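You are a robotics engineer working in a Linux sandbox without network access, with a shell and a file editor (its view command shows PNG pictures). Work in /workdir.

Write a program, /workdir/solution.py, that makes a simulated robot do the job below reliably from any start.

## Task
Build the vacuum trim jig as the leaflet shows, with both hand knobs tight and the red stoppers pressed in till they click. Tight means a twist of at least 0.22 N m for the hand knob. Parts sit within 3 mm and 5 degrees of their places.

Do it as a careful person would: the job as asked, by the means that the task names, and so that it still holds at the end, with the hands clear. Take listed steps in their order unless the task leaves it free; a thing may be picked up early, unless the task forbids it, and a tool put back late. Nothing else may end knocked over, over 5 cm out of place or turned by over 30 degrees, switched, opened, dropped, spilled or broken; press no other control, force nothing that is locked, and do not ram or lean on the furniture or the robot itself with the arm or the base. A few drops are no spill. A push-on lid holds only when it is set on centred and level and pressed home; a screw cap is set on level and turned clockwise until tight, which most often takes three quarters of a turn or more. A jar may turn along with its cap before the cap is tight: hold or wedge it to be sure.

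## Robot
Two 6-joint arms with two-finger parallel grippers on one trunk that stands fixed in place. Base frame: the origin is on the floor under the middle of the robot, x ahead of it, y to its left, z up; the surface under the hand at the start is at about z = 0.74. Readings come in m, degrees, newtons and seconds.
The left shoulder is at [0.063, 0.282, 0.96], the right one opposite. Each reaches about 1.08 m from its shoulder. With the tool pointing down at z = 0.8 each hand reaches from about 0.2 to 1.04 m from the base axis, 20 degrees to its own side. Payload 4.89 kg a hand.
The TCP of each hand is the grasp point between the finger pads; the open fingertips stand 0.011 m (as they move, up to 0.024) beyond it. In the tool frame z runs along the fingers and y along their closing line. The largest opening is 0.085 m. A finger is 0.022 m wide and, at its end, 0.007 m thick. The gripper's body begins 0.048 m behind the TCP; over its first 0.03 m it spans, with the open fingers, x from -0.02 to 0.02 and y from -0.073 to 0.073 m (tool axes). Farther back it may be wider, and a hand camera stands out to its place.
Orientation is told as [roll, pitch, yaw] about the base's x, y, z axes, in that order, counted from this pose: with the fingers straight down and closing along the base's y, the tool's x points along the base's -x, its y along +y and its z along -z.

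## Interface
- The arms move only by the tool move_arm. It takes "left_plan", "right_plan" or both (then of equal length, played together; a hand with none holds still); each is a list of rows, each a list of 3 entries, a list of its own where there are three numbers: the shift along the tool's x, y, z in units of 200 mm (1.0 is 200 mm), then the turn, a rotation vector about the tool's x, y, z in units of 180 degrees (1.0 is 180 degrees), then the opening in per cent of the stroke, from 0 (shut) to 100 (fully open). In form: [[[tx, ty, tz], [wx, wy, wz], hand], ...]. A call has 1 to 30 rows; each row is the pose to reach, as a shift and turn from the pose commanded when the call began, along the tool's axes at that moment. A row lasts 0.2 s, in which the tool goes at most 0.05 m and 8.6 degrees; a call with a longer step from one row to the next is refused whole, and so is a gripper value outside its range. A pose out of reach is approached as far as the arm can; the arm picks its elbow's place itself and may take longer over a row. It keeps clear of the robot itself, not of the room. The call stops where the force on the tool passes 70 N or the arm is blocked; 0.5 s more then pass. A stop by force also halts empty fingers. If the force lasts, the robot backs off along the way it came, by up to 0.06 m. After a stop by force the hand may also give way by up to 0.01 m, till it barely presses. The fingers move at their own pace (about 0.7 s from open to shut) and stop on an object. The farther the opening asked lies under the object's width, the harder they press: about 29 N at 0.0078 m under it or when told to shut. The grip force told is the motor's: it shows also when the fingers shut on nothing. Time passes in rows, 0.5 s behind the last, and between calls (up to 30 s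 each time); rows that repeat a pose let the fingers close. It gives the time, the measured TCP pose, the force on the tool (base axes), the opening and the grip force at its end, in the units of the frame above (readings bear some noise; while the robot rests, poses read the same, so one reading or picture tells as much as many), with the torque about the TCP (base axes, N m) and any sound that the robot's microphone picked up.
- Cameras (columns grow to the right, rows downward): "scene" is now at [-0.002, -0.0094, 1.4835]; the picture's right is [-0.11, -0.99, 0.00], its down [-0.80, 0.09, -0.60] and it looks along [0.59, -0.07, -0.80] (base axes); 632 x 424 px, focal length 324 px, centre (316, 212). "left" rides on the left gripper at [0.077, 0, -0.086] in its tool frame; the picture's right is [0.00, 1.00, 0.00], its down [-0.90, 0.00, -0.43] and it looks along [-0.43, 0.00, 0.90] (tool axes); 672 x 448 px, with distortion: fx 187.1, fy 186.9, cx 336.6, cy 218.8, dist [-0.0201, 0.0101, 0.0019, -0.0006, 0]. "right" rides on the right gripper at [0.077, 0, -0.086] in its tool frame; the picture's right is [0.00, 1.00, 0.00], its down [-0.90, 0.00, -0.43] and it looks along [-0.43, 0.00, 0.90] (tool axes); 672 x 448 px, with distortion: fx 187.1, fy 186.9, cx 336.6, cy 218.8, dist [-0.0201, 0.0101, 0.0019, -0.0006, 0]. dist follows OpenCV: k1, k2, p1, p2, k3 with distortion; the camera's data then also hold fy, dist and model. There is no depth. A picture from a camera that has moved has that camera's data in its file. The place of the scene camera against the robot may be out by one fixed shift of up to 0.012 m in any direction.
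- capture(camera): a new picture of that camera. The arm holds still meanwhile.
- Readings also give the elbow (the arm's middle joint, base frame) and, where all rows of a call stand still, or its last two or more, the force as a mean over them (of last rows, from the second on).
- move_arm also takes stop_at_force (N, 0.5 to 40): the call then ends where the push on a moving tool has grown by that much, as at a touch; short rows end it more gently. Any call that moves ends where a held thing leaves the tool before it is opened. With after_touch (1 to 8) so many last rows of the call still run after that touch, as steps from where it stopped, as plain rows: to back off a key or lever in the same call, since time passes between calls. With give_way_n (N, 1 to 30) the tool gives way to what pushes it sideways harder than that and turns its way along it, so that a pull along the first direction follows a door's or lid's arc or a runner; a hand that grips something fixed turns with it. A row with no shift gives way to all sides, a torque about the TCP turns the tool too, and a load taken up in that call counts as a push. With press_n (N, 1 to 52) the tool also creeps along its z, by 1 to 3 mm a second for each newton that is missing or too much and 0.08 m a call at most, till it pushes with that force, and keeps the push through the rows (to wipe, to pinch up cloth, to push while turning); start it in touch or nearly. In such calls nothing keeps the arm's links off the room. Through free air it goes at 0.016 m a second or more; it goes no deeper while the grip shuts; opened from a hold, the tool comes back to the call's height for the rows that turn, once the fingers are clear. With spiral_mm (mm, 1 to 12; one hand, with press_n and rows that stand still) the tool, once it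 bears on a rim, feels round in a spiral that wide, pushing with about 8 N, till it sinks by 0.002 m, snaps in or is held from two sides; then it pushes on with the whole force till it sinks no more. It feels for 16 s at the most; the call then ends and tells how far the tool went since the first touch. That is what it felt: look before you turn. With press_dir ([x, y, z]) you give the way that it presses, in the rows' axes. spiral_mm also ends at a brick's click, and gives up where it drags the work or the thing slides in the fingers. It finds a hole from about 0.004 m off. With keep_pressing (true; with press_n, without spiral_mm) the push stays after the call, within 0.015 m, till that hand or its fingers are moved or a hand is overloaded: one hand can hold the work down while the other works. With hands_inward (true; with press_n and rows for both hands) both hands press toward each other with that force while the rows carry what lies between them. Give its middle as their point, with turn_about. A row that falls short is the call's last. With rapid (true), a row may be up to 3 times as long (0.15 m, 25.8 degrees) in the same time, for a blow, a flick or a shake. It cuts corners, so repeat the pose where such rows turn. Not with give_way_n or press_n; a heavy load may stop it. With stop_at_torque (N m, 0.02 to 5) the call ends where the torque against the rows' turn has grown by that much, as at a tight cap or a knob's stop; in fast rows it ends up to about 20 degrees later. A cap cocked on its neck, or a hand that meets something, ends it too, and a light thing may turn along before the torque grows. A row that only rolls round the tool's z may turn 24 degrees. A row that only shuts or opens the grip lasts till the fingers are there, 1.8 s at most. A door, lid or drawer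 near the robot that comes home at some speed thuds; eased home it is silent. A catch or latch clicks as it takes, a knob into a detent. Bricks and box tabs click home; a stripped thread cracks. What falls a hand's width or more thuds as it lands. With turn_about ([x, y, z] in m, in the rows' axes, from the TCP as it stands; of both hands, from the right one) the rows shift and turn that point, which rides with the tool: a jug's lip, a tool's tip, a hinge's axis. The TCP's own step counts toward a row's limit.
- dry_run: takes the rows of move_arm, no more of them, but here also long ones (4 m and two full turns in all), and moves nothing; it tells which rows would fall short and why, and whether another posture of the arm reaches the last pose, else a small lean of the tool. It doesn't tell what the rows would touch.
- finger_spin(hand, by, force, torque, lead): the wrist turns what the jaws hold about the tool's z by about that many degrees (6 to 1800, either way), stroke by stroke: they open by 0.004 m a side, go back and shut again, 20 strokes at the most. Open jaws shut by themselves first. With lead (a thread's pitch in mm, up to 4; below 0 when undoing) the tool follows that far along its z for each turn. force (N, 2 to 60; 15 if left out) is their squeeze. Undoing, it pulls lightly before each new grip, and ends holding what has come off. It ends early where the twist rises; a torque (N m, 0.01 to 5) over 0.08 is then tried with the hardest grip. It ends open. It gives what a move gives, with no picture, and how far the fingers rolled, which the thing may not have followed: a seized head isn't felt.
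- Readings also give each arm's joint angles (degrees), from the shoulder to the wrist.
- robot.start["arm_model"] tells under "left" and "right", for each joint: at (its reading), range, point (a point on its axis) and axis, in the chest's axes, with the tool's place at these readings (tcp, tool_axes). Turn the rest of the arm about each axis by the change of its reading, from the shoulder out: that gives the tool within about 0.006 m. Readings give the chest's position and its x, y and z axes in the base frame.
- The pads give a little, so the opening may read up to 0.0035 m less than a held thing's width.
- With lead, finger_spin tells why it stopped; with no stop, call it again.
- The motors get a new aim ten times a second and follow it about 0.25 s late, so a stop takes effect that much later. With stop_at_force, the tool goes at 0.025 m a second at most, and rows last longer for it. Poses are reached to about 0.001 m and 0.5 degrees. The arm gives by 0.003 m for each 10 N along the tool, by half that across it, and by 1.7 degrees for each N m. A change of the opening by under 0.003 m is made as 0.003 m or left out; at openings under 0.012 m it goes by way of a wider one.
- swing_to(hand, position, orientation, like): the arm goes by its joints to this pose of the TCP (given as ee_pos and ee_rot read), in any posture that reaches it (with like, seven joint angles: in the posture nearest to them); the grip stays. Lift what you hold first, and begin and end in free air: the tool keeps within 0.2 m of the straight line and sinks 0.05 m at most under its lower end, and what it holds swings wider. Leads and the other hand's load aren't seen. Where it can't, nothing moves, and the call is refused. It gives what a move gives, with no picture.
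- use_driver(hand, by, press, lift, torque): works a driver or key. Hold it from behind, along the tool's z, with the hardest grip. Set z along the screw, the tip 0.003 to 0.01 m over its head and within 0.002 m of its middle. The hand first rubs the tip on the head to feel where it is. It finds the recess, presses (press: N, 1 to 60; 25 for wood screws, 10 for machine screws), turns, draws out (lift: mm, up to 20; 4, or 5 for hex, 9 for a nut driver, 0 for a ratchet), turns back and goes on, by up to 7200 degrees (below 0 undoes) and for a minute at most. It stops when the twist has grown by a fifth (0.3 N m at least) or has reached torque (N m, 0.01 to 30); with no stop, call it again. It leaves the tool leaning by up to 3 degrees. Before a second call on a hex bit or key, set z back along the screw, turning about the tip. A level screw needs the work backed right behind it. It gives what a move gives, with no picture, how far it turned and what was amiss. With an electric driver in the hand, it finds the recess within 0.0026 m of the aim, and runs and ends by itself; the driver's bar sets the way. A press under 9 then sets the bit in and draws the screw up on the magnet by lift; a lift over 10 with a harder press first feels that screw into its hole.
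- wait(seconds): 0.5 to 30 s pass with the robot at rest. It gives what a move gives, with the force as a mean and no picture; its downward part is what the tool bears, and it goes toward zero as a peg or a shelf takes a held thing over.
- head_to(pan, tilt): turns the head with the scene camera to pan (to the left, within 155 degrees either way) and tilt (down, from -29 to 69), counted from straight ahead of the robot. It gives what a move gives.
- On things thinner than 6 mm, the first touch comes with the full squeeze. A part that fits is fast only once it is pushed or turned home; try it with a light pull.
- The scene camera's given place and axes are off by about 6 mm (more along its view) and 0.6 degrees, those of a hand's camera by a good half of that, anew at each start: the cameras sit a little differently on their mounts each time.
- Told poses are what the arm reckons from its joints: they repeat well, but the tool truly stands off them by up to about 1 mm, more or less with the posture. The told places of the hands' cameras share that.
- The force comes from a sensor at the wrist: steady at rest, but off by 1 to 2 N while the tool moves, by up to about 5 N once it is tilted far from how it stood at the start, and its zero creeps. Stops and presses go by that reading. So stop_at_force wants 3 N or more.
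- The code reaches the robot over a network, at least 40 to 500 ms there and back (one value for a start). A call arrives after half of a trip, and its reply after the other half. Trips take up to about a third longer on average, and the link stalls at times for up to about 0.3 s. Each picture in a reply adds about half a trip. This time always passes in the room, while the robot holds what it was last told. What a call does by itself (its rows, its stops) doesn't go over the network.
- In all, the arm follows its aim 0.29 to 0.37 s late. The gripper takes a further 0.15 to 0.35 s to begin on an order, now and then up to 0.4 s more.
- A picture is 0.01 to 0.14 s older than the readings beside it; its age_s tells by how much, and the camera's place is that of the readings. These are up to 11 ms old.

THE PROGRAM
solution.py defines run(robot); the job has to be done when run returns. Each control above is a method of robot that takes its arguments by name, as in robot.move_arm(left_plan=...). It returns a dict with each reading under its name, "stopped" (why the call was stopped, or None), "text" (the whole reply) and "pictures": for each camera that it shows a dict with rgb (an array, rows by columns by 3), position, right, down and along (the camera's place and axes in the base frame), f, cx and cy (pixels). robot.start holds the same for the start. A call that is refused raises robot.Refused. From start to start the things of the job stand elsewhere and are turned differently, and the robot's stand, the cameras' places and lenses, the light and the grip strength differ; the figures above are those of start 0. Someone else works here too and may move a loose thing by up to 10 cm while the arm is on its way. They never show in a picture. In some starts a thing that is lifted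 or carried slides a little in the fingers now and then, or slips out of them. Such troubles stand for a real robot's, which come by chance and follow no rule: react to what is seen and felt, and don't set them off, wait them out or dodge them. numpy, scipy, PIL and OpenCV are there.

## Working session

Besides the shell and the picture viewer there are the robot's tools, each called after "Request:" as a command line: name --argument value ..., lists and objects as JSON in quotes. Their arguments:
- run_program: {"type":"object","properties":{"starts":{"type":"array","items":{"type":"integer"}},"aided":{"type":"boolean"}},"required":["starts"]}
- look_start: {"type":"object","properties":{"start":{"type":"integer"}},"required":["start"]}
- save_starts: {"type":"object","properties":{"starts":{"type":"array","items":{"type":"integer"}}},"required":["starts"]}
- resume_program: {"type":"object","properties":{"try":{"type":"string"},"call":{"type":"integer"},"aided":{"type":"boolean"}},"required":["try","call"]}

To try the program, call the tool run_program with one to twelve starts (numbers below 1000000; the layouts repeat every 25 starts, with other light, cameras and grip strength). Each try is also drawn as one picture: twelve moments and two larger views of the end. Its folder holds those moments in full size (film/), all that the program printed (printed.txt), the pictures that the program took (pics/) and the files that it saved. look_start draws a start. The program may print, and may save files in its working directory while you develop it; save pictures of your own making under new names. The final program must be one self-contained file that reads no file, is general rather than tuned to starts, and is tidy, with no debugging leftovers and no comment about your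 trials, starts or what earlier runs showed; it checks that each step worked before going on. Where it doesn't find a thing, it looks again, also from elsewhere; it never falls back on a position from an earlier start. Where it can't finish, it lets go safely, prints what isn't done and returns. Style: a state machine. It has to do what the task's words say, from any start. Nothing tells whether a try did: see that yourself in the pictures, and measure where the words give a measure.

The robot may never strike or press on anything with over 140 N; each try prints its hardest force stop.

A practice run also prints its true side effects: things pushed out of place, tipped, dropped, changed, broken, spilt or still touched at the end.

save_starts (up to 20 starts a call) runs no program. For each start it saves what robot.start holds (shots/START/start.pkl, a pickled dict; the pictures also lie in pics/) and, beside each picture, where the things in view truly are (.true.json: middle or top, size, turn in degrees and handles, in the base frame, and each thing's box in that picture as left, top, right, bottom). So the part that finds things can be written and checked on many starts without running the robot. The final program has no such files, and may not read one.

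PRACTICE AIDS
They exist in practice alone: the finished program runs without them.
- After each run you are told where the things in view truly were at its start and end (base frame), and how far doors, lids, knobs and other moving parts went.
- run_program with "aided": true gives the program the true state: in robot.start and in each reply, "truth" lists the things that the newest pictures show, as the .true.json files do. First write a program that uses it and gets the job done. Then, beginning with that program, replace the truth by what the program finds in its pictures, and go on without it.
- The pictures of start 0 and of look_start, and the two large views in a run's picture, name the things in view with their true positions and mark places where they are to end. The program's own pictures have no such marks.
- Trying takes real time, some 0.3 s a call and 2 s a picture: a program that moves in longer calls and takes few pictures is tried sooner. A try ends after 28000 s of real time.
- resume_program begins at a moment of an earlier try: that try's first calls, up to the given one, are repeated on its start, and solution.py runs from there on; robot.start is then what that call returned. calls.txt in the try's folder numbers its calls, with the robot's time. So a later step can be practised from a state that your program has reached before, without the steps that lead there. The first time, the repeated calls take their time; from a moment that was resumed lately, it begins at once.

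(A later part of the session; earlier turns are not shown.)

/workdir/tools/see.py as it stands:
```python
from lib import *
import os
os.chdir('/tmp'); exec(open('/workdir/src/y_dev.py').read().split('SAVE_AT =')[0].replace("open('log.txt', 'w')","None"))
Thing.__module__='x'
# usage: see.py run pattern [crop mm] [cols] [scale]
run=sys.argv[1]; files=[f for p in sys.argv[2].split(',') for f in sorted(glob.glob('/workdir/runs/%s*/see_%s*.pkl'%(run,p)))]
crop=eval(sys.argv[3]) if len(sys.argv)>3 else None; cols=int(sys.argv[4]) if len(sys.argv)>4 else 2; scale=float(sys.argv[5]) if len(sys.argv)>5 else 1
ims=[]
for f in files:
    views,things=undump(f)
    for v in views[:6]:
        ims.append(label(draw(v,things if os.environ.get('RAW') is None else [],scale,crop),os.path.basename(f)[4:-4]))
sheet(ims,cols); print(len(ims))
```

```bash
cd /workdir; cat src/b_shape.py src/e_view.py
```

```text
# ---------------------------------------------------------------- shapes

MM = 0.001
SIDES = np.array([[np.cos(a), np.sin(a), 0] for a in np.arange(8) * np.pi / 8] + [[0, 0, 1]])
ALONG_X = pose(R=turn('y', 90))


def rounded(length, width, corner=0.0):
    """Outline of a rectangle with round corners; with equal sizes and half of them as corner, a circle."""
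    points = []
    for k, (sx, sy) in enumerate(((1, 1), (-1, 1), (-1, -1), (1, -1))):
        for a in np.radians(90 * k + np.linspace(0, 90, 13 if corner else 1)):
            points.append((sx * (length / 2 - corner) + corner * np.cos(a),
                           sy * (width / 2 - corner) + corner * np.sin(a)))
    return np.array(points + points[:1])


def circle(diameter):
    return rounded(diameter, diameter, diameter / 2)


def resample(line, spacing):
    """Evenly spaced points along a line, the directions there, and the length that each stands for."""
    run = np.r_[0, np.cumsum(np.linalg.norm(np.diff(line, axis=0), axis=1))]
    count = max(int(round(run[-1] / spacing)), 1)
    marks = (np.arange(count) + 0.5) * run[-1] / count
    before, points, after = (np.stack([np.interp(marks + shift, run, c) for c in line.T], 1)
                             for shift in (-0.2, 0, 0.2))
    return points, unit(after - before), np.full(count, run[-1] / count)


def evenly_turned(count):
    """Rotations whose z axes point evenly all round, the first one up."""
    return np.array([turn('z', 137.508 * k) @ turn('x', np.degrees(np.arccos(1 - 2 * k / (count - 1)))) for k in range(count)])


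def crossing(solid, origins, rays):
    """Where rays enter and leave a convex solid, in units of their length."""
    normals, low, high = solid
    origins, rays = (np.asarray(v, np.float32) for v in np.broadcast_arrays(origins, rays))
    start, rate = (normals @ v.reshape(-1, 3).T for v in (origins, rays))
    rate[rate == 0] = 1e-9
    a, b = (low - start) / rate, (high - start) / rate
    return np.minimum(a, b).max(0).reshape(rays.shape[:-1]), np.maximum(a, b).min(0).reshape(rays.shape[:-1])


class Hull:
    """Convex pieces, each bounded along the same directions, for telling how far apart two bodies are."""

    def __init__(self, pieces, normals):
        size = max(map(len, pieces))
        self.corners = np.float32([np.resize(piece, (size, 3)) for piece in pieces]).transpose(1, 0, 2)
        self.normals = np.float32(normals)
        extent = self.corners @ self.normals.T
        self.low, self.high = extent.min(0), extent.max(0)

    def beyond(self, other, poses):
        """How far each piece of another hull, at each of the poses, lies outside each piece of this one."""
        poses = np.float32(poses)
        normals = self.normals @ poses[:, :3].transpose(2, 1, 0)
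        extent = (other.corners.reshape(-1, 3) @ normals[:3].reshape(3, -1)).reshape(*other.corners.shape[:2], -1, len(poses))
        low, high = extent.min(0) + normals[3], extent.max(0) + normals[3]
        return np.maximum(low - self.high[:, None, :, None], self.low[:, None, :, None] - high).max(2)

    def distance(self, other, poses):
        """For each piece of another hull and each of its poses: at least how far it is from this hull."""
        return np.maximum(self.beyond(other, poses), other.beyond(self, inverse(poses)).transpose(1, 0, 2)).min(0)


class Shape:
    """Convex solids, with the edges and the coloured faces that a camera sees of them. Built in mm."""

    def __init__(self, spacing):
        self.spacing = spacing
        self.solids = []
        self.edges = np.zeros((0, 7))      # point, direction, length
        self.barrels = np.zeros((0, 8))    # point on the axis, axis, radius, length
        self.balls = []                    # middle, radius
        self.faces = np.zeros((0, 7))      # point, normal, area
        self.colours = np.zeros(0, object)
        self.pieces = []                   # corners of each solid
        self.prints = []                   # outlines of printed areas

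    def line(self, points, frame=np.eye(4), spacing=None):
        at, along, length = resample(np.array(points, float), spacing or self.spacing)
        self.edges = np.r_[self.edges, np.c_[apply(frame, at * MM), along @ frame[:3, :3].T, length * MM]]

    def loop(self, outline, z, at=(0, 0), frame=np.eye(4)):
        spacing = min(self.spacing, np.ptp(outline, axis=0).max() / 4)
        self.line(np.c_[outline + at, np.full(len(outline), z)], frame, spacing)

    def paint(self, outline, z, colour, at=(0, 0), frame=np.eye(4)):
        """Draws an outline on a face and gives what it encloses another colour, or none."""
        self.loop(outline, z, at, frame)
        local = apply(inverse(frame), self.faces[:, :3]) / MM
        contour = (outline + at).astype(np.float32)
        inside = [abs(p[2] - z) < 0.1 and cv2.pointPolygonTest(contour, tuple(p[:2]), False) > 0 for p in local]
        self.colours[inside] = colour

    def solid(self, outline, low, high, at=(0, 0), frame=np.eye(4)):
        corners = np.concatenate([np.c_[outline + at, np.full(len(outline), z)] for z in (low, high)])
        corners = apply(frame, corners * MM)
        normals = SIDES @ frame[:3, :3].T
        extent = normals @ corners.T
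        bounds = extent.min(1, keepdims=True) + 0.3 * MM, extent.max(1, keepdims=True) - 0.3 * MM
        self.solids.append([np.float32(a) for a in (normals, *bounds)])
        self.pieces.append(corners[::3] if len(outline) > 5 else corners)

    def skin(self, outline, low, high, colour, at=(0, 0), frame=np.eye(4)):
        step = self.spacing * 1.5
        across = [resample(np.array([[a], [b]]), step) for a, b in zip(outline.min(0), outline.max(0))]
        contour = outline.astype(np.float32)
        area = across[0][2][0] * across[1][2][0]
        rows = [(x, y, z, 0, 0, side, area) for x in across[0][0][:, 0] for y in across[1][0][:, 0]
                if cv2.pointPolygonTest(contour, (x, y), False) > 0 for z, side in ((low, -1), (high, 1))]
        levels, _, heights = resample(np.array([[low], [high]], float), step)
        rows += [(*p, z, d[1], -d[0], 0, length * heights[0])
                 for p, d, length in zip(*resample(outline, step)) for z in levels[:, 0]]
        rows = np.array(rows)
        rows[:, :2] += at
        faces = np.c_[apply(frame, rows[:, :3] * MM), rows[:, 3:6] @ frame[:3, :3].T, rows[:, 6] * MM * MM]
        self.faces = np.r_[self.faces, faces]
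        self.colours = np.r_[self.colours, np.full(len(faces), colour, object)]

    def block(self, length, width, low, high, colour, corner=0.0, at=(0, 0), frame=np.eye(4), bevel=0.0):
        outline = rounded(length - 2 * bevel, width - 2 * bevel, corner - bevel)
        self.solid(outline, low + bevel, high - bevel, at, frame)
        self.skin(outline, low, high, colour, at, frame)
        self.loop(outline, low + bevel, at, frame)
        self.loop(outline, high - bevel, at, frame)
        for x, y in {(sx * (length / 2 - corner) + at[0], sy * (width / 2 - corner) + at[1])
                     for sx in (-1, 1) for sy in (-1, 1)}:
            upright = np.array([(x, y, low), (x, y, high)], float)
            if corner:
                points, along, lengths = resample(upright, self.spacing)
                self.barrels = np.r_[self.barrels, np.c_[apply(frame, points * MM), along @ frame[:3, :3].T,
                                                         np.full(len(points), corner * MM), lengths * MM]]
            else:
                self.line(upright, frame)

    def rod(self, diameter, low, high, colour, at=(0, 0), frame=np.eye(4)):
        self.block(diameter, diameter, low, high, colour, diameter / 2, at, frame)

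    def ball(self, diameter, z, colour):
        self.solid(circle(0.85 * diameter), z - 0.35 * diameter, z + 0.35 * diameter)
        normals = evenly_turned(60)[:, :, 2]
        self.faces = np.r_[self.faces, np.c_[(normals * diameter / 2 + z * UP) * MM, normals, np.full(60, np.pi * (diameter * MM) ** 2 / 60)]]
        self.colours = np.r_[self.colours, np.full(60, colour, object)]
        self.balls.append((np.array([0, 0, z * MM]), diameter / 2 * MM))
        self.pieces[-1] = np.r_[self.pieces[-1], [[0, 0, (z + diameter / 2) * MM]]]

    @cached_property
    def corners(self):
        return np.concatenate(self.pieces)

    @cached_property
    def hull(self):
        return Hull(self.pieces, np.unique(np.concatenate([solid[0] for solid in self.solids]).round(5), axis=0))

    @cached_property
    def middle(self):
        return (self.corners.min(0) + self.corners.max(0)) / 2

    @cached_property
    def radius(self):
        return np.linalg.norm(self.corners - self.middle, axis=1).max()

    def sketch(self, count):
        """A copy with only about so many points on its edges and on its faces."""
        rough, random = copy(self), np.random.default_rng(0)
        shares = (count / (len(self.edges) + 2 * len(self.barrels)),) * 2 + (2 * count / len(self.faces),)
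        for name, share in zip(('edges', 'barrels', 'faces'), shares):
            rows = getattr(self, name)
            kept = np.int32((np.arange(int(share * len(rows))) + random.random(int(share * len(rows)))) / share)
            setattr(rough, name, np.c_[rows[kept, :-1], rows[kept, -1] / share])
        rough.colours = self.colours[kept]
        return rough

    def hides(self, points, eye):
        """Whether the solids lie between the points and the eye."""
        hidden = np.zeros(np.broadcast_shapes(points.shape, eye.shape)[:-1], bool)
        for solid in self.solids:
            enter, leave = crossing(solid, points, eye - points)
            hidden |= (enter < leave) & (leave > 0) & (enter < 1)
        return hidden

    def gleam(self, eyes, ups, areas):
        """For each eye: the areas of the face points, weighed by how much more than others they mirror the ceiling."""
        normals, sights = self.faces[:, 3:6], unit(eyes[:, None] - self.faces[:, :3])
        mirrored = 2 * (sights * normals).sum(-1, keepdims=True) * normals - sights
        gleam, areas = np.clip((mirrored * ups[:, None]).sum(-1), -0.3, 0.7), areas * (self.colours == 'steel')
        return areas * (gleam - (areas * gleam).sum(1, keepdims=True) / (areas.sum(1, keepdims=True) + 1e-12))

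    def outline(self, eyes):
        """For each eye: the points of all edges, their directions and their lengths, zero where hidden."""
        eyes = eyes[:, None]
        groups = [(self.edges[:, :3], self.edges[:, 3:6], self.edges[:, 6])]
        middle, axis, radius = self.barrels[:, :3], self.barrels[:, 3:6], self.barrels[:, 6:7]
        sideways = np.cross(axis, eyes - middle)
        sine = np.minimum(radius / np.maximum(np.linalg.norm(sideways, axis=-1, keepdims=True), 1e-9), 1)
        sideways = unit(sideways)
        for sign in (-1, 1):
            outward = sine * np.cross(sideways, axis) + sign * np.sqrt(1 - sine ** 2) * sideways
            groups.append((middle + radius * outward, axis, self.barrels[:, 7] * (sine[..., 0] < 1)))
        for middle, radius in self.balls:
            sight = unit(eyes - middle)
            first = unit(np.cross(sight, (0.31, 0.17, 0.93)))
            angles = np.arange(20)[:, None] * np.pi / 10
            outward = np.cos(angles) * first + np.sin(angles) * np.cross(sight, first)
            groups.append((middle + radius * outward, np.cross(sight, outward), np.full(20, radius * np.pi / 10)))
        points, along, length = (
            np.concatenate([np.broadcast_to(group[k], (len(eyes), group[2].shape[-1], *tail)) for group in groups], 1)
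            for k, tail in enumerate(((3,), (3,), ())))
        return points, along, length * ~self.hides(points, eyes)

    def showing(self, eyes):
        """For each eye: the area that each face point shows to it."""
        points, eyes = self.faces[:, :3], eyes[:, None]
        facing = np.maximum((unit(eyes - points) * self.faces[:, 3:6]).sum(-1), 0)
        return facing * self.faces[:, 6] * self.colours.astype(bool) * ~self.hides(points, eyes)


# ---------------------------------------------------------------- pictures

HUES = {'red': (-20, 17, 0.35), 'brown': (17, 51, 0.2), 'board': (42, 63, 0.22), 'wood': (48, 92, 0.17),
        'brass': (66, 110, 0.35), 'yellow': (68, 110, 0.38), 'green': (125, 175, 0.22)}
GLOSS = 3.0    # the weight of steel's lights and shades against its edges and its colour


def ramp(value, low, high):
    return np.clip((value - low) / (high - low), 0, 1)


def likeness(colour, rgb):
    """How well pixels, scaled so that the bench is 1, agree with a material's colour: from 0 to 1."""
    red, green, blue = np.moveaxis(np.log(np.maximum(rgb, 0) + 0.08), -1, 0)
    light, depth = (red + green + blue) / 3, np.hypot(red - green, green - blue)
    if colour == 'black':
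        return ramp(light, 0, -0.5) * ramp(depth + 0.25 * np.minimum(light, 0), 0.2, 0.08)
    if colour == 'steel':
        return ramp(depth + 0.15 * np.minimum(light, 0), 0.36, 0.16) * ramp(light, -1.2, -0.7)
    if colour == 'grey':
        return ramp(depth, 0.26, 0.12)
    if colour == 'white':
        return ramp(np.minimum(np.minimum(red, green), blue), 0.05, 0.45)
    hue = np.degrees(np.arctan2(green - blue, red - green))
    low, high, least = HUES[colour]
    least = least * (1 - 0.55 * ramp(light, 0.3, 0.6))
    return ramp(hue, low - 4, low + 4) * ramp(hue, high + 4, high - 4) * ramp(depth, 0.7 * least, 1.3 * least)


def worth_of(colour, rgb, strange):
    """What pixels say for a part of a colour: much where they agree with it and nothing else explains them."""
    alike = likeness(colour, rgb)
    if colour == 'steel':
        return strange * (0.2 + 0.55 * alike * ramp(rgb.mean(-1), 0.7, 1.3)) - 0.6 * (1 - alike) * (1 - strange)
    against, favour = {'wood': (0.3, 0.05), 'black': (0.5, 0.45)}.get(colour, (0.6, 0.6))
    return favour * alike * strange - against * (1 - alike)


def edge_field(image, scale):
    """Edge strength from 0 to 1 as a vector at twice the edge normal's angle, in two channels."""
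    dx, dy = (cv2.Sobel(image, cv2.CV_32F, *order, scale=1 / 8) for order in ((1, 0), (0, 1)))
    xx, yy, xy = (dx * dx).sum(-1), (dy * dy).sum(-1), (dx * dy).sum(-1)
    return np.dstack([xx - yy, 2 * xy]) / (xx + yy + scale ** 2)[..., None]


def read(image, pixels, mode=cv2.INTER_LINEAR):
    return cv2.remap(image, np.float32(pixels), None, mode, borderMode=cv2.BORDER_REPLICATE)


def doubled(along):
    """The edge field that edges with these directions in the picture would give."""
    x, y = np.moveaxis(unit(along), -1, 0)
    return np.stack([y * y - x * x, -2 * x * y], -1)


class Camera:
    """What stays the same from picture to picture: a camera's place on its hand and its colour of the bench."""

    def __init__(self):
        self.mount = CAMERA_MOUNT.copy()
        self.white = np.full(3, 128, np.float32)

    def balance(self, views, points):
        """Takes the commonest colour at these points of the bench as neutral."""
< truncated lines 289-297 >
...idth in (0.25, 0.2, 0.15, 0.1, 0.07, 0.05, 0.05):
            near = np.linalg.norm(tints - tint, axis=1) < width
            tint = np.median(tints[near], axis=0) if near.any() else tint
        self.white = np.float32(np.median(samples[near] if near.any() else samples, axis=0))


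class View:
    """One picture, and where it was taken from."""

    def __init__(self, picture, camera, width=None):
        self.rgb, self.camera = picture['rgb'], camera
        told = pose(picture['position'], np.array([picture[k] for k in ('right', 'down', 'along')]).T)
        told[:3, :3] = from_rotvec(rotvec(told[:3, :3]))
        self.tool = told @ inverse(CAMERA_MOUNT)
        self.focal = np.array([picture['f'], picture.get('fy', picture['f'])])
        self.centre = np.array([picture['cx'], picture['cy']])
        self.distortion = picture.get('dist', np.zeros(5))
        self.width = width
        self.known_edges = self.strange = self.shine = None
        self.mask_fingers()

    @property
    def place(self):
        return self.tool @ self.camera.mount

    @property
    def eye(self):
        return self.place[:3, 3]

    @cached_property
    def smooth(self):
        return cv2.GaussianBlur(self.rgb.astype(np.float32), (0, 0), 0.6)

    def mask_fingers(self):
        hidden = np.zeros(self.rgb.shape[:2], np.uint8)
        for corners in [] if self.width is None else finger_hulls(self.width):
            local = apply(inverse(self.camera.mount), corners)
            pixels = local[:, :2] / np.maximum(local[:, 2:], 0.004) * self.focal + self.centre
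            cv2.fillConvexPoly(hidden, cv2.convexHull(np.rint(pixels).astype(np.int32)), 1)
        self.open = np.pad(cv2.dilate(hidden, np.ones((5, 5), np.uint8))[3:-3, 3:-3] == 0, 3)

    def project(self, points):
        local = apply(inverse(self.place), points)
        depth = np.maximum(local[..., 2], 0.2 * np.hypot(local[..., 0], local[..., 1]) + 1e-6)
        x, y = local[..., 0] / depth, local[..., 1] / depth
        k1, k2, p1, p2, _ = self.distortion
        r = x * x + y * y
        gain = 1 + r * (k1 + k2 * r)
        bent = np.stack([x * gain + 2 * p1 * x * y + p2 * (r + 2 * x * x),
                         y * gain + 2 * p2 * x * y + p1 * (r + 2 * y * y)], -1)
        return bent * self.focal + self.centre

    def shows(self, pixels):
        column, row = (np.clip(np.rint(pixels[..., k]), 0, self.open.shape[1 - k] - 1).astype(int) for k in (0, 1))
        return self.open[row, column]

    def sees(self, points, others=()):
        seen = self.shows(self.project(points))
        seen[seen] = ~hidden_by(others, points[seen], self.eye)
        return seen

    def sample(self, pixels, mode=cv2.INTER_LINEAR):
        return read(self.smooth, pixels, mode) / self.camera.white

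    def discounting(self, known):
        """This view, with maps of the edges that known things make and of the pixels that they don't explain."""
        view, rgb = copy(self), self.smooth / self.camera.white
        view.known_edges = np.zeros((*self.open.shape, 2), np.float32)
        usual, bare = np.zeros(self.open.shape, np.float32), self.open.copy()
        for thing in known:
            if not self.shows(self.project(apply(thing.pose, thing.shape.edges[:, :3]))).any():
                continue
            points, along, _ = visible_edges(self, thing, [t for t in known if t is not thing])
            pixels, half = self.project(points), along * thing.shape.spacing * MM / 2
            ends = np.stack([self.project(points - half), self.project(points + half)], 1)
            for (a, b), direction in zip(np.rint(ends).astype(int).tolist(), doubled(ends[:, 1] - pixels).tolist()):
                cv2.line(view.known_edges, a, b, direction, 4)
            cover = self.cover([apply(thing.pose, piece) for piece in thing.shape.pieces])
            bare &= cv2.erode(cover, np.ones((5, 5), np.uint8)) == 0
            inside = cv2.dilate(cover, np.ones((5, 5), np.uint8)) > 0
            for colour in set(thing.shape.colours) - {None}:
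                usual[inside] = np.maximum(usual[inside], likeness(colour, rgb[inside]))
            usual[self.cover([apply(thing.pose, outline) for outline in thing.shape.prints]) > 0] = 2
        light = np.log(rgb.mean(2) + 0.08)
        grey = np.float32(likeness('grey', rgb) * bare)
        level = cv2.GaussianBlur(light * grey, (0, 0), 20) / (cv2.GaussianBlur(grey, (0, 0), 20) + 1e-3)
        view.strange = np.float32(1 - np.maximum(usual, grey * ramp(np.abs(light - level + 0.04), 0.36, 0.16)))
        view.shine = np.float32(np.clip(light - level, -0.5, 0.5 * likeness('steel', rgb)) * (1 - np.minimum(usual, 1)))
        return view

    def cover(self, hulls):
        """A mask of the pixels that convex bodies cover."""
        mask = np.zeros(self.rgb.shape[:2], np.uint8)
        for corners in hulls:
            pixels = self.project(np.r_[corners, (corners + np.roll(corners, 1, 0)) / 2])
            cv2.fillConvexPoly(mask, cv2.convexHull(np.rint(pixels).astype(np.int32)), 1)
        return mask


class Thing:
    """A part or a piece of the bench's furniture, and where it is."""

    def __init__(self, kind, T):
        self.kind, self.shape, self.pose = kind, SHAPES[kind], T

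    @property
    def middle(self):
        return apply(self.pose, self.shape.middle)

    @property
    def corners(self):
        return apply(self.pose, self.shape.corners)

    def touches(self, point, margin):
        local = apply(inverse(self.pose), point)[:, None]
        return any(np.maximum(normals @ local - high, low - normals @ local).max() < margin
                   for normals, low, high in self.shape.solids)


def clearance(hull, poses, things, enough=0.015):
    """For each piece of a hull and each of its poses: how far it is from the things and the bench, up to enough."""
    least = np.zeros((hull.corners.shape[1], len(poses)))
    for first in range(0, len(poses), 1000):
        batch, part = poses[first:first + 1000], least[:, first:first + 1000]
        extent = hull.corners @ np.float32(batch[:, :3, :3]).transpose(2, 1, 0).reshape(3, -1)
        low, high = (bound.reshape(-1, 3, len(batch)) + batch[:, :3, 3].T for bound in (extent.min(0), extent.max(0)))
        part[:] = np.minimum(low[:, 2] - TABLE, enough)
        for thing in things:
            corners = thing.corners[..., None]
            near = ((low < corners.max(0) + enough) & (high > corners.min(0) - enough)).all(1).any(0)
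            if near.any():
                part[:, near] = np.minimum(part[:, near], thing.shape.hull.distance(hull, inverse(thing.pose) @ batch[near]))
    return least


def hidden_by(things, points, eye):
    """Whether any of the things lies between the points and the eye."""
    hidden = np.zeros(len(points), bool)
    sights = unit(points - eye)
    for thing in things:
        towards = thing.middle - eye
        near = np.flatnonzero((sights @ towards) ** 2 > towards @ towards - thing.shape.radius ** 2)
        if len(near):
            back = inverse(thing.pose)
            hidden[near] |= thing.shape.hides(apply(back, points[near]), apply(back, eye))
    return hidden


# ---------------------------------------------------------------- fitting shapes to pictures

def visible_edges(view, thing, others):
    """Points on the edges that a view shows of a thing, their directions, and the lengths they stand for."""
    T = thing.pose
    points, along, length = (a[0] for a in thing.shape.outline(apply(inverse(T), view.eye)[None]))
    points, along = apply(T, points), along @ T[:3, :3].T
    seen = length > 0
    seen[seen] = view.sees(points[seen], others)
    return points[seen], along[seen], length[seen]


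def edge_offsets(view, thing, reach, others=()):
    """Looks across each visible edge of a thing, by reach pixels, for the edge in the picture.

    Gives a row for each edge point: the point, how its offset grows as it moves (pixels per m),
    the offset, how clear the edge is there, and the length that the point stands for.
    """
    points, along, length = visible_edges(view, thing, others)
    if not len(points):
        return np.zeros((0, 9))
    pixels = view.project(points)
    rates = (view.project(points[:, None] + np.eye(3) * 1e-4) - pixels[:, None]) / 1e-4
    tangent = np.einsum('ni,nij->nj', along, rates)
    span = np.minimum(np.linalg.norm(tangent, axis=1) * length / 3, 1.5)
    tangent = unit(tangent)
    normal = tangent[:, ::-1] * (1, -1)
    span *= view.shows(pixels + 2 * normal) & view.shows(pixels - 2 * normal)
    if view.known_edges is not None:
        known = read(view.known_edges, pixels[None], cv2.INTER_NEAREST)[0]
        span *= ramp((known * doubled(tangent)).sum(1), 0.85, 0.4)
    steps = np.arange(-np.ceil(reach * 2) - 3, np.ceil(reach * 2) + 4) / 2
    line = pixels[:, None] + steps[:, None] * normal[:, None]
    before, after = (view.sample(line + side * tangent[:, None], cv2.INTER_CUBIC) for side in (-0.6, 0.6))
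    profile = (before + after) / 2
    slope = np.linalg.norm(profile[:, 2:] - profile[:, :-2], axis=2)
    skew = np.linalg.norm(after - before, axis=2)[:, 2:-2] / 1.2
    left, middle, right = slope[:, :-2], slope[:, 1:-1], slope[:, 2:]
    clear = np.maximum(middle ** 2 - 1.5 * skew ** 2, 0) / (middle ** 2 + 0.05 ** 2)
    clear *= (middle >= left) & (middle >= right)
    pick = np.arange(len(points)), (clear * middle ** 0.3 * np.exp(-(steps[2:-2] / reach) ** 2)).argmax(1)
    bend = np.maximum(2 * middle[pick] - left[pick] - right[pick], 1e-6)
    offset = steps[2:-2][pick[1]] + np.clip((right[pick] - left[pick]) / bend / 4, -0.25, 0.25)
    return np.c_[points, np.einsum('nij,nj->ni', rates, normal), offset, clear[pick], span]


def levers(rows, about):
    """How the offsets of edge points grow with a shift and a turn about a point."""
    return np.c_[rows[:, 3:6], np.cross(rows[:, :3] - about, rows[:, 3:6])]


def robust_step(J, rows, reach, prior, pull=0):
    """Least squares that lets go of stray edges; prior and pull draw the answer to where it is expected."""
    offset, step = rows[:, 6], np.zeros(J.shape[1])
    for _ in range(4):
        weight = rows[:, 7] * rows[:, 8] / (1 + ((offset - J @ step) / (0.35 * reach)) ** 2) ** 2
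        step = np.linalg.solve(J.T @ (J * weight[:, None]) + prior, J.T @ (weight * offset) + pull)
    return step


def twisted(T, twist, about):
    R = from_rotvec(twist[3:])
    return pose(R @ (T[:3, 3] - about) + about + twist[:3], R @ T[:3, :3])


def spread(shift, degrees):
    """Expected errors of a pose along and about three axes."""
    return np.r_[np.broadcast_to(shift, 3), np.radians(np.broadcast_to(degrees, 3))]


FLAT = spread((0.02, 0.02, 1e-5), (0.001, 0.001, 10))
NUDGED = spread((0.003, 0.003, 1e-5), (0.001, 0.001, 3))
FREE = spread(0.01, 20)
WIDE, NEAR = (7, 5, 3.5, 2.5, 1.8, 1.4), (3.5, 2.5, 1.8, 1.4, 1.4)


def refine(views, group, errors, reaches, others=(), axes=np.eye(3)):
    """Moves a group of things as one body till their edges lie on those in the pictures."""
    turned = np.kron(np.eye(2), axes)
    prior, total = turned @ np.diag(errors ** -2.0) @ turned.T, np.zeros(6)
    for reach in reaches:
        about = group[0].middle
        rows = np.concatenate([edge_offsets(view, thing, reach, [t for t in (*group, *others) if t is not thing])
                               for view in views for thing in group])
        step = robust_step(levers(rows, about), rows, reach, prior, -prior @ total)
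        total += step
        for thing in group:
            thing.pose = twisted(thing.pose, step, about)


def calibrate(views, things, reaches):
    """Finds where the cameras truly sit on the hands, together with things that lie flat on the bench."""
    cameras = list(dict.fromkeys(view.camera for view in views))
    prior = np.diag(np.concatenate([FLAT] * len(things) + [spread(0.006, 0.3)] * len(cameras)) ** -2.0)
    for reach in reaches:
        blocks, jacobians = [], []
        for view in views:
            for k, thing in enumerate(things):
                rows = edge_offsets(view, thing, reach, [t for t in things if t is not thing])
                J = np.zeros((len(rows), len(things) + len(cameras), 6))
                J[:, k] = levers(rows, thing.middle)
                J[:, len(things) + cameras.index(view.camera)] = (
                    -levers(rows, view.eye) @ np.kron(np.eye(2), view.place[:3, :3]))
                blocks.append(rows)
                jacobians.append(J.reshape(len(rows), len(prior)))
        steps = robust_step(np.concatenate(jacobians), np.concatenate(blocks), reach, prior).reshape(-1, 6)
        for thing, step in zip(things, steps):
            thing.pose = twisted(thing.pose, step, thing.middle)
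        for camera, step in zip(cameras, steps[len(things):]):
            camera.mount = camera.mount @ pose(step[:3], from_rotvec(step[3:]))
    for view in views:
        view.mask_fingers()


class Rating:
    """How well pictures bear out a thing at its pose: the shares of its edges and its colour that they show."""

    def __init__(self, views, thing, others=()):
        found = agreed = self.length = self.area = self.evidence = 0.0
        shape = thing.shape
        self.gloss = 0  #D
        for view in views:
            rows = edge_offsets(view, thing, 1.4, others)
            pixels = view.project(rows[:, :3])
            crowd = np.exp(-((pixels[:, None] - pixels) ** 2).sum(-1) / 4) @ rows[:, 8] * 0.85
            length = rows[:, 8] / np.maximum(crowd, 1)
            found += length @ (rows[:, 7] * np.exp(-rows[:, 6] ** 2))
            self.length += length.sum()
            points = apply(thing.pose, shape.faces[:, :3])
            area = shape.showing(apply(inverse(thing.pose), view.eye)[None])[0]
            area[area > 0] *= view.sees(points[area > 0], others)
            area *= (view.focal[0] / np.linalg.norm(points - view.eye, axis=1) / 3) ** 2
            if view.shine is not None and 'steel' in shape.colours:
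                gleam = shape.gleam(apply(inverse(thing.pose), view.eye)[None], thing.pose[None, 2, :3], area[None])[0]
                self.evidence += GLOSS * gleam @ read(view.shine, view.project(points)[None])[0]
                self.gloss += gleam @ read(view.shine, view.project(points)[None])[0]  #D
            for colour in set(shape.colours[area > 0]):
                mine = (shape.colours == colour) & (area > 0)
                pixels = view.project(points[mine])[None]
                rgb, strange = view.sample(pixels)[0], 1 if view.strange is None else read(view.strange, pixels)[0]
                agreed += area[mine] @ likeness(colour, rgb)
                self.evidence += area[mine] @ worth_of(colour, rgb, np.maximum(strange, 0))
            self.area += area.sum()
        self.edges = found / max(self.length, 1)
        self.colour = agreed / max(self.area, 1)
        self.evidence += found - 0.3 * self.length
        self.borne_out = self.edges + 0.5 * self.colour > 0.88
```

```bash
cd /workdir; grep -vE "==|play|route|settle|over |entered|home |held |hold |base seen|host" runs/039_start0/log.txt | cut -c1-190 | head -230
```

```text
   0.0 began Sat Dec 26 16:07:01 2026
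  23.9 mount [ 2.04 -3.14  1.24] base [815.79  32.97 740.  ] -134.900686468516 0.8842761988343805
  68.9 mount [2.38 3.56 2.29] base [815.2   32.72 740.01] -135.09008720208823 0.8310055601185536
  90.0 found rack [  -0.01 -172.26   12.5 ] tilt 0
  90.0 found long wall [-223.17   -3.69   31.5 ] tilt 0
  90.0 found long wall [-282.75    2.76   31.5 ] tilt 0
  90.0 found nest [455.07 -62.33  14.  ] tilt 0
  90.0 found gasket [-416.85  -49.98   15.99] tilt 0
  90.0 found crown [ 273.39 -155.43   11.  ] tilt 0
  90.0 found baffle [269.01  41.6   27.5 ] tilt 0
  90.0 found plain wall [265.39 107.04  27.5 ] tilt 0
  90.0 found hose wall [262.07 251.21  27.5 ] tilt 0
  90.0 found bushing [ 127.3  -231.33   12.13] tilt 0
  90.0 found bushing [103.98 165.12  11.49] tilt 0
  90.0 found stopper [296.32  -0.28  10.51] tilt 0
  90.0 found knob [301.17 -80.2    9.18] tilt 102
  90.0 found stopper [ 298.92 -211.91   10.47] tilt 0
  90.0 found knob [ -49.58 -171.28   28.66] tilt 102
  90.0 found ring [-147.22 -192.95   23.92] tilt 0
  90.0 found ring [-163.32 -137.79   24.  ] tilt 0
  90.0 found dowel [ -60.23 -238.02   17.01] tilt 0
  90.0 found ball [ 202.58 -180.28    8.01] tilt 92
  90.0 found ball [ 213.03 -231.     19.97] tilt 0
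  90.0 found dowel [-196.66 -197.18   16.92] tilt 0
  90.0 missing []
  90.0 plan long wall left cost 0.8 tilts 10 10 w 0.016 seat [  0. -52.  17.] drop 0.002
 127.9 fetch long wall moved 0.5 0.0 edges 0.81 colour 0.93 len 165
 132.3 gripped 15.9 for 16.0 28.9
 137.7 FORCED DROP long wall 7
 137.7 UPSET forced drop
 137.7 SETBACK 1 forced drop
 137.7 LOST long wall
 141.4 search [-142.83  -18.44   40.  ]
 150.2 LOST long wall
 150.2 LOST ring
 150.2 found long wall [-229.06  -34.87    8.06] tilt 91
 150.2 found long wall [-313.86    4.7     7.98] tilt 89
 150.2 missing []
 150.2 plan long wall left cost 15.6 tilts 30 60 w 0.063 seat ASIDE 90 drop 0.002
 165.7 fetch long wall moved 0.5 0.1 edges 0.64 colour 0.94 len 206
 170.6 gripped 63.2 for 63.0 29.3
 170.6 SETBACK 2 the long wall had to be put down too often
 179.6 aside long wall foot -0.3 [-2.5 -2.3  3.1]
 181.8 search [ 359.65 -224.68   15.  ]
 199.1 missing []
 199.1 plan long wall left cost inf tilts 89 50 w 0.016 seat [ 0. 52. 17.] drop 0.002
 199.1 plan long wall right cost 2.9 tilts 60 30 w 0.016 seat [  0. -52.  17.] drop 0.002
 209.8 fetch long wall moved 1.5 0.0 edges 0.21 colour 0.83 len 140
 209.8 SETBACK 3 the long wall is not where it was
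 209.8 LOST long wall
 209.8 search [ 360.37 -225.94   15.  ]
 212.0 UPSET stopped in row 6 (right hand): the force on the tool passed its limit at 110 N (the readings are from after the stop); the commanded pose is now the measured one
 212.0 SETBACK 4 stopped in row 6 (right hand): the force on the tool passed its limit at 110 N (the readings are from after the stop); the commanded pose is now the measured one
 215.5 search [ 349.18 -223.64   15.  ]
 216.8 UPSET stopped in row 2 (right hand): the force on the tool passed its limit at 70 N (the readings are from after the stop); the commanded pose is now the measured one
 216.8 SETBACK 5 stopped in row 2 (right hand): the force on the tool passed its limit at 70 N (the readings are from after the stop); the commanded pose is now the measured one
 220.3 search [ 348.76 -223.5    15.  ]
 221.5 UPSET stopped in row 2 (right hand): the force on the tool passed its limit at 70 N (the readings are from after the stop); the commanded pose is now the measured one
 221.5 SETBACK 6 stopped in row 2 (right hand): the force on the tool passed its limit at 70 N (the readings are from after the stop); the commanded pose is now the measured one
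 225.2 search [ 346.78 -222.79   15.  ]
 226.5 UPSET stopped in row 2 (right hand): the force on the tool passed its limit at 70 N (the readings are from after the stop); the commanded pose is now the measured one
 226.5 SETBACK 7 stopped in row 2 (right hand): the force on the tool passed its limit at 70 N (the readings are from after the stop); the commanded pose is now the measured one
 230.0 search [ 345.08 -223.07   15.  ]
 231.2 UPSET stopped in row 2 (right hand): the force on the tool passed its limit at 70 N (the readings are from after the stop); the commanded pose is now the measured one
 231.2 SETBACK 8 stopped in row 2 (right hand): the force on the tool passed its limit at 70 N (the readings are from after the stop); the commanded pose is now the measured one
 234.6 search [ 343.1  -221.94   15.  ]
 241.8 found long wall [ 398.1  -145.46   26.77] tilt 84
 241.8 missing []
 241.8 plan long wall left cost 14.1 tilts 42 40 w 0.063 seat ASIDE 90 drop 0.002
 260.9 fetch long wall moved 0.2 0.2 edges 0.79 colour 0.99 len 121
 265.5 gripped 63.2 for 63.0 28.5
 265.5 SETBACK 9 the long wall had to be put down too often
 276.9 aside long wall foot -0.5 [1.8 0.9 4.1]
 278.6 search [-279.32 -225.43   15.  ]
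 292.4 missing []
 292.4 plan long wall left cost 2.8 tilts 50 40 w 0.016 seat [  0. -52.  17.] drop 0.002
 297.3 fetch long wall moved 2.2 3.3 edges 0.72 colour 0.87 len 176
 301.6 gripped 15.9 for 16.0 28.7
 315.0 height 8.3
 315.0 RETRY long wall
 324.8 height 8.3
 324.8 RETRY long wall
 336.1 height 8.2
 336.1 RETRY long wall
 344.6 RETRY long wall
 352.3 RETRY long wall
 361.7 RETRY long wall
 369.8 RETRY long wall
 371.1 SETBACK 10 the long wall had to be put down too often
 379.7 aside long wall foot 0.9 [-0.5 -2.5  0.3]
 381.4 search [-280.3  -224.64   15.  ]
 391.5 missing []
 391.5 plan long wall left cost 0.4 tilts 0 0 w 0.016 seat [  0. -52.  17.] drop 0.002
 395.6 fetch long wall moved 0.4 0.1 edges 0.68 colour 0.96 len 191
 399.8 gripped 15.9 for 16.0 28.4
 423.0 height 7.9
 423.0 RETRY long wall
 442.1 height 7.7
 442.1 RETRY long wall
 453.5 height 7.8
 453.5 RETRY long wall
 466.6 height 7.6
 466.6 RETRY long wall
 480.9 height 7.3
 480.9 RETRY long wall
 500.9 RETRY long wall
 510.3 height 7.6
 510.3 RETRY long wall
 512.0 SETBACK 11 the long wall had to be put down too often
 519.8 aside long wall foot -1.4 [ 2.4  0.  -1.2]
 521.5 search [-280.18 -224.55   15.  ]
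 531.4 missing []
 531.4 plan long wall left cost 0.4 tilts 0 0 w 0.016 seat [  0. -52.  17.] drop 0.002
 535.4 fetch long wall moved 1.4 0.1 edges 0.64 colour 0.96 len 191
 539.8 gripped 15.9 for 16.0 28.6
 553.1 RETRY long wall
 566.6 height 7.4
 566.6 RETRY long wall
 575.3 height 7.4
 575.3 RETRY long wall
 583.4 height 1.4
 585.3 SEATED long wall [-0.75  0.16 -0.36] [ 0.11 -0.66  0.21] level [-0.13 -0.29 -0.01] edges 0.50 colour 0.99
 585.3 plan long wall left cost inf tilts 89 50 w 0.016 seat [ 0. 52. 17.] drop 0.002
 585.3 SETBACK 2 the hand finds no way to take the long wall
 585.3 DRAG long wall left [-28.27 -10.03   0.  ] cost 3.2
 594.3 LOST long wall
 594.3 search [-286.79   -8.25   15.  ]
 604.4 found long wall [-289.06   -8.21    8.46] tilt 90
 604.4 missing []
 604.4 plan long wall left cost 17.5 tilts 30 60 w 0.063 seat ASIDE 90 drop 0.002
 616.2 fetch long wall moved 0.6 0.1 edges 0.63 colour 0.83 len 209
 621.3 gripped 62.9 for 63.0 28.9
 621.3 SETBACK 3 the long wall had to be put down too often
 630.6 aside long wall foot 0.2 [-0.6  0.1 -2.5]
 632.3 search [219.33 -85.56  15.  ]
 646.4 LOST ball
 646.4 missing []
 646.4 plan long wall right cost 5.0 tilts 50 40 w 0.016 seat ASIDE 0 drop 0.002
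 661.0 fetch long wall moved 1.1 0.0 edges 0.80 colour 0.89 len 143
 665.1 gripped 15.9 for 16.0 29.3
 665.1 SETBACK 4 the long wall had to be put down too often
 673.5 aside long wall foot 0.1 [ 0.  -0.2  1.3]
 675.2 search [380.76 154.    15.  ]
 683.5 missing []
 683.5 plan long wall right cost 0.5 tilts 10 10 w 0.016 seat [ 0. 52. 17.] drop 0.002
 686.1 fetch long wall moved 0.3 0.0 edges 0.86 colour 0.97 len 152
 690.8 gripped 15.9 for 16.0 28.9
 703.7 height 3.0
 705.6 SEATED long wall [0.03 0.06 0.38] [-0.2   0.07  0.05] level [-0.06 -0.02  0.06] edges 0.86 colour 0.99
 705.6 plan hose wall right cost 1.3 tilts 0 0 w 0.015 seat [115.   0.  25.] drop 0.0
 709.0 fetch hose wall moved 0.8 0.1 edges 0.72 colour 0.99 len 107
 713.3 gripped 15.1 for 15.0 28.8
 718.9 FORCED DROP hose wall 7
 718.9 UPSET forced drop
 718.9 SETBACK 1 forced drop
 718.9 LOST hose wall
 722.6 search [226.11 169.16  15.  ]
 728.7 found hose wall [189.18 191.3   27.92] tilt 1
 728.7 missing []
 728.7 plan hose wall right cost 1.3 tilts 10 10 w 0.015 seat [115.   0.  25.] drop 0.0
 735.2 fetch hose wall moved 0.9 0.2 edges 0.74 colour 0.98 len 105
 739.8 gripped 14.9 for 15.0 28.8
 756.0 SLID? 0.14 -> 0.13 (np.float64(0.0004948808444339927), np.float64(0.876768958906912))
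 756.0 height 2.6
 759.0 SEATED hose wall [0.25 0.46 0.03] [-0.01  0.18 -0.63] level [ 0.01  0.51 -0.  ] edges 0.24 colour 0.92
 760.4 SEATED hose wall [-0.5  -0.7  -0.19] [-0.23  0.2  -1.16] level [-0.49 -0.72 -0.01] edges 0.37 colour 0.91
 760.4 SETBACK 2 the hose wall does not sit in its seat
 760.4 plan hose wall left cost 0.9 tilts 11 20 w 0.015 seat [115.   0.  25.] drop 0.0
 770.3 fetch hose wall moved 1.6 0.7 edges 0.41 colour 0.89 len 66
 770.3 SETBACK 3 the hose wall is not where it was
 770.3 LOST hose wall
 770.3 search [124.04  -6.2   40.  ]
 779.8 missing ['hose wall']
 779.8 SETBACK 6 no hose wall was found
 838.8 missing ['hose wall']
 838.8 search [ 208. -181.   15.]
 853.7 missing ['hose wall']
 853.7 search [-180. -133.   15.]
 873.0 missing ['hose wall']
 873.0 search [144.   7.  40.]
 887.7 missing ['hose wall']
 887.7 search [144. -57.  40.]
 901.7 missing ['hose wall']
 901.7 search [-104.   71.   40.]
 913.7 missing ['hose wall']
 913.7 search [132.  79.  40.]
 935.7 missing ['hose wall']
 935.7 search [308.  59.  15.]
 952.6 missing ['hose wall']
 952.6 SETBACK 9 no hose wall was found
1013.9 missing ['hose wall']
1013.9 search [ 208. -181.   15.]
1029.8 missing ['hose wall']
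1029.8 search [-180. -133.   15.]
1048.0 missing ['hose wall']
1048.0 search [ 432. -261.   15.]
1061.9 found hose wall [ 211.29 -156.78   93.7 ] tilt 20
1061.9 missing []
1061.9 plan hose wall left cost 1.8 tilts 19 20 w 0.015 seat [115.   0.  25.] drop 0.0
1068.0 fetch hose wall moved 0.8 2.0 edges 0.06 colour 0.18 len 96
1068.0 SETBACK 10 the hose wall is not where it was
1068.0 LOST hose wall
1068.0 search [ 211.37 -157.52   15.  ]
1077.3 missing ['hose wall']
1077.3 SETBACK 13 no hose wall was found
1137.9 missing ['hose wall']
1137.9 search [ 208. -181.   15.]
1153.2 missing ['hose wall']
1153.2 search [-180. -133.   15.]
1171.3 missing ['hose wall']
1171.3 search [140.   7.  40.]
1184.1 missing ['hose wall']
1184.1 search [144. -57.  40.]
1197.1 missing ['hose wall']
1197.1 search [-84.   3.  40.]
1211.5 missing ['hose wall']
1211.5 search [128.  75.  40.]
1234.3 missing ['hose wall']
1234.3 search [-88.  71.  40.]
1252.6 missing ['hose wall']
1252.6 search [300.   7.  15.]
1266.4 missing ['hose wall']
1266.4 search [-124.   83.   40.]
1284.7 missing ['hose wall']
1284.7 search [308.  63.  15.]
1304.2 found hose wall [ 109.95 -100.69   57.9 ] tilt 10
1304.2 missing []
1304.2 plan hose wall left cost 1.3 tilts 10 0 w 0.015 seat [115.   0.  25.] drop 0.0
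1315.9 fetch hose wall moved 0.3 1.6 edges 0.04 colour 0.56 len 90
1315.9 SETBACK 14 the hose wall is not where it was
```

```bash
cd /workdir; export OMP_NUM_THREADS=1 OPENBLAS_NUM_THREADS=1; ls runs/039_start0/see_*; grep -n "call" runs/039_start0/log.txt | grep -E "verify|fetch|aim" | cut -c1-80 | head -60
```

```text
runs/039_start0/see_0066_survey.pkl
runs/039_start0/see_0069_fetch.pkl
runs/039_start0/see_0080_survey.pkl
runs/039_start0/see_0082_fetch.pkl
runs/039_start0/see_0086_hold.pkl
runs/039_start0/see_0095_survey.pkl
runs/039_start0/see_0098_fetch.pkl
runs/039_start0/see_0114_survey.pkl
runs/039_start0/see_0117_fetch.pkl
runs/039_start0/see_0122_hold.pkl
runs/039_start0/see_0130_survey.pkl
runs/039_start0/see_0132_fetch.pkl
runs/039_start0/see_0136_hold.pkl
runs/039_start0/see_0143_hold.pkl
runs/039_start0/see_0145_hold.pkl
runs/039_start0/see_0152_hold.pkl
runs/039_start0/see_0154_hold.pkl
runs/039_start0/see_0162_hold.pkl
runs/039_start0/see_0164_hold.pkl
runs/039_start0/see_0171_hold.pkl
runs/039_start0/see_0178_hold.pkl
runs/039_start0/see_0186_hold.pkl
runs/039_start0/see_0194_hold.pkl
runs/039_start0/see_0202_survey.pkl
runs/039_start0/see_0204_fetch.pkl
runs/039_start0/see_0208_hold.pkl
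runs/039_start0/see_0223_hold.pkl
runs/039_start0/see_0225_hold.pkl
runs/039_start0/see_0239_hold.pkl
runs/039_start0/see_0241_hold.pkl
runs/039_start0/see_0249_hold.pkl
runs/039_start0/see_0251_hold.pkl
runs/039_start0/see_0261_hold.pkl
runs/039_start0/see_0263_hold.pkl
runs/039_start0/see_0273_hold.pkl
runs/039_start0/see_0275_hold.pkl
runs/039_start0/see_0291_hold.pkl
runs/039_start0/see_0298_hold.pkl
runs/039_start0/see_0301_hold.pkl
runs/039_start0/see_0309_survey.pkl
runs/039_start0/see_0311_fetch.pkl
runs/039_start0/see_0315_hold.pkl
runs/039_start0/see_0323_hold.pkl
runs/039_start0/see_0333_hold.pkl
runs/039_start0/see_0335_hold.pkl
runs/039_start0/see_0341_hold.pkl
runs/039_start0/see_0343_hold.pkl
runs/039_start0/see_0349_hold.pkl
runs/039_start0/see_0351_seated.pkl
runs/039_start0/see_0361_survey.pkl
runs/039_start0/see_0363_fetch.pkl
runs/039_start0/see_0367_hold.pkl
runs/039_start0/see_0376_survey.pkl
runs/039_start0/see_0379_fetch.pkl
runs/039_start0/see_0383_hold.pkl
runs/039_start0/see_0391_survey.pkl
runs/039_start0/see_0393_fetch.pkl
runs/039_start0/see_0397_hold.pkl
runs/039_start0/see_0405_hold.pkl
runs/039_start0/see_0407_seated.pkl
runs/039_start0/see_0409_fetch.pkl
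runs/039_start0/see_0420_survey.pkl
runs/039_start0/see_0422_fetch.pkl
runs/039_start0/see_0426_hold.pkl
runs/039_start0/see_0434_hold.pkl
runs/039_start0/see_0436_seated.pkl
runs/039_start0/see_0438_seated.pkl
runs/039_start0/see_0441_fetch.pkl
runs/039_start0/see_0447_survey.pkl
runs/039_start0/see_0496_survey.pkl
runs/039_start0/see_0502_survey.pkl
runs/039_start0/see_0509_survey.pkl
runs/039_start0/see_0515_survey.pkl
runs/039_start0/see_0521_survey.pkl
runs/039_start0/see_0527_survey.pkl
runs/039_start0/see_0534_survey.pkl
runs/039_start0/see_0540_survey.pkl
runs/039_start0/see_0584_survey.pkl
runs/039_start0/see_0590_survey.pkl
runs/039_start0/see_0597_survey.pkl
runs/039_start0/see_0603_survey.pkl
runs/039_start0/see_0605_fetch.pkl
runs/039_start0/see_0611_survey.pkl
runs/039_start0/see_0660_survey.pkl
runs/039_start0/see_0666_survey.pkl
runs/039_start0/see_0673_survey.pkl
runs/039_start0/see_0679_survey.pkl
runs/039_start0/see_0685_survey.pkl
runs/039_start0/see_0691_survey.pkl
runs/039_start0/see_0698_survey.pkl
runs/039_start0/see_0705_survey.pkl
runs/039_start0/see_0711_survey.pkl
runs/039_start0/see_0717_survey.pkl
runs/039_start0/see_0724_survey.pkl
runs/039_start0/see_0727_fetch.pkl
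runs/039_start0/see_0733_survey.pkl
runs/039_start0/see_0776_survey.pkl
runs/039_start0/see_0782_survey.pkl
runs/039_start0/see_0789_survey.pkl
runs/039_start0/see_0795_survey.pkl
runs/039_start0/see_0800_survey.pkl
runs/039_start0/see_0806_survey.pkl
runs/039_start0/see_0813_survey.pkl
runs/039_start0/see_0815_fetch.pkl
runs/039_start0/see_0821_survey.pkl
runs/039_start0/see_0871_survey.pkl
100:  90.0 == fetch call 66 real 258 cpu 46 mem 684 long wall
136: 150.2 == fetch call 80 real 358 cpu 60 mem 684 long wall
169: 199.1 == fetch call 95 real 438 cpu 61 mem 684 long wall
236: 241.8 == fetch call 114 real 529 cpu 72 mem 684 long wall
268: 292.4 == fetch call 130 real 625 cpu 73 mem 684 long wall
278: 306.5 == aim call 135 real 653 cpu 73 mem 684 long wall
302: 316.9 == aim call 144 real 678 cpu 73 mem 684 long wall
326: 326.5 == aim call 153 real 703 cpu 73 mem 684 long wall
352: 337.8 == aim call 163 real 734 cpu 73 mem 684 long wall
371: 345.9 == aim call 170 real 754 cpu 73 mem 684 long wall
390: 353.6 == aim call 177 real 771 cpu 73 mem 684 long wall
411: 363.0 == aim call 185 real 796 cpu 73 mem 684 long wall
452: 391.5 == fetch call 202 real 856 cpu 74 mem 684 long wall
462: 404.8 == aim call 207 real 883 cpu 75 mem 684 long wall
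502: 425.1 == aim call 224 real 932 cpu 75 mem 684 long wall
540: 444.1 == aim call 240 real 979 cpu 75 mem 684 long wall
566: 455.0 == aim call 250 real 1007 cpu 75 mem 684 long wall
596: 468.7 == aim call 262 real 1041 cpu 75 mem 684 long wall
626: 482.4 == aim call 274 real 1075 cpu 75 mem 684 long wall
663: 502.2 == aim call 290 real 1122 cpu 75 mem 684 long wall
709: 531.4 == fetch call 309 real 1193 cpu 76 mem 684 long wall
719: 544.8 == aim call 314 real 1221 cpu 76 mem 684 long wall
740: 554.4 == aim call 322 real 1246 cpu 77 mem 684 long wall
770: 568.3 == aim call 334 real 1282 cpu 77 mem 684 long wall
792: 577.0 == aim call 342 real 1305 cpu 77 mem 684 long wall
813: 585.3 == verify call 350 real 1328 cpu 77 mem 684 long wall
842: 604.4 == fetch call 361 real 1386 cpu 88 mem 684 long wall
873: 646.4 == fetch call 376 real 1472 cpu 92 mem 684 long wall
904: 683.5 == fetch call 391 real 1544 cpu 93 mem 684 long wall
914: 694.7 == aim call 396 real 1569 cpu 93 mem 684 long wall
939: 705.6 == verify call 406 real 1598 cpu 93 mem 684 long wall
945: 705.6 == fetch call 407 real 1599 cpu 93 mem 684 hose wall
976: 728.7 == fetch call 420 real 1651 cpu 97 mem 684 hose wall
986: 743.1 == aim call 425 real 1680 cpu 98 mem 684 hose wall
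1014: 759.0 == verify call 435 real 1722 cpu 99 mem 684 hose wall
1025: 760.4 == fetch call 438 real 1727 cpu 99 mem 684 hose wall
1257:1061.9 == fetch call 603 real 2379 cpu 159 mem 684 hose wall
1439:1304.2 == fetch call 724 real 2909 cpu 208 mem 684 hose wall
1572:1474.3 == fetch call 813 real 3253 cpu 243 mem 684 hose wall
```

```bash
cd /workdir/tools; export OMP_NUM_THREADS=1 OPENBLAS_NUM_THREADS=1; python see.py 039_start0 0422,0426,0434,0436,0438,0441 None 2 1.2
```

```text
   0.0 began Sat Dec 26 17:08:38 2026
6
```

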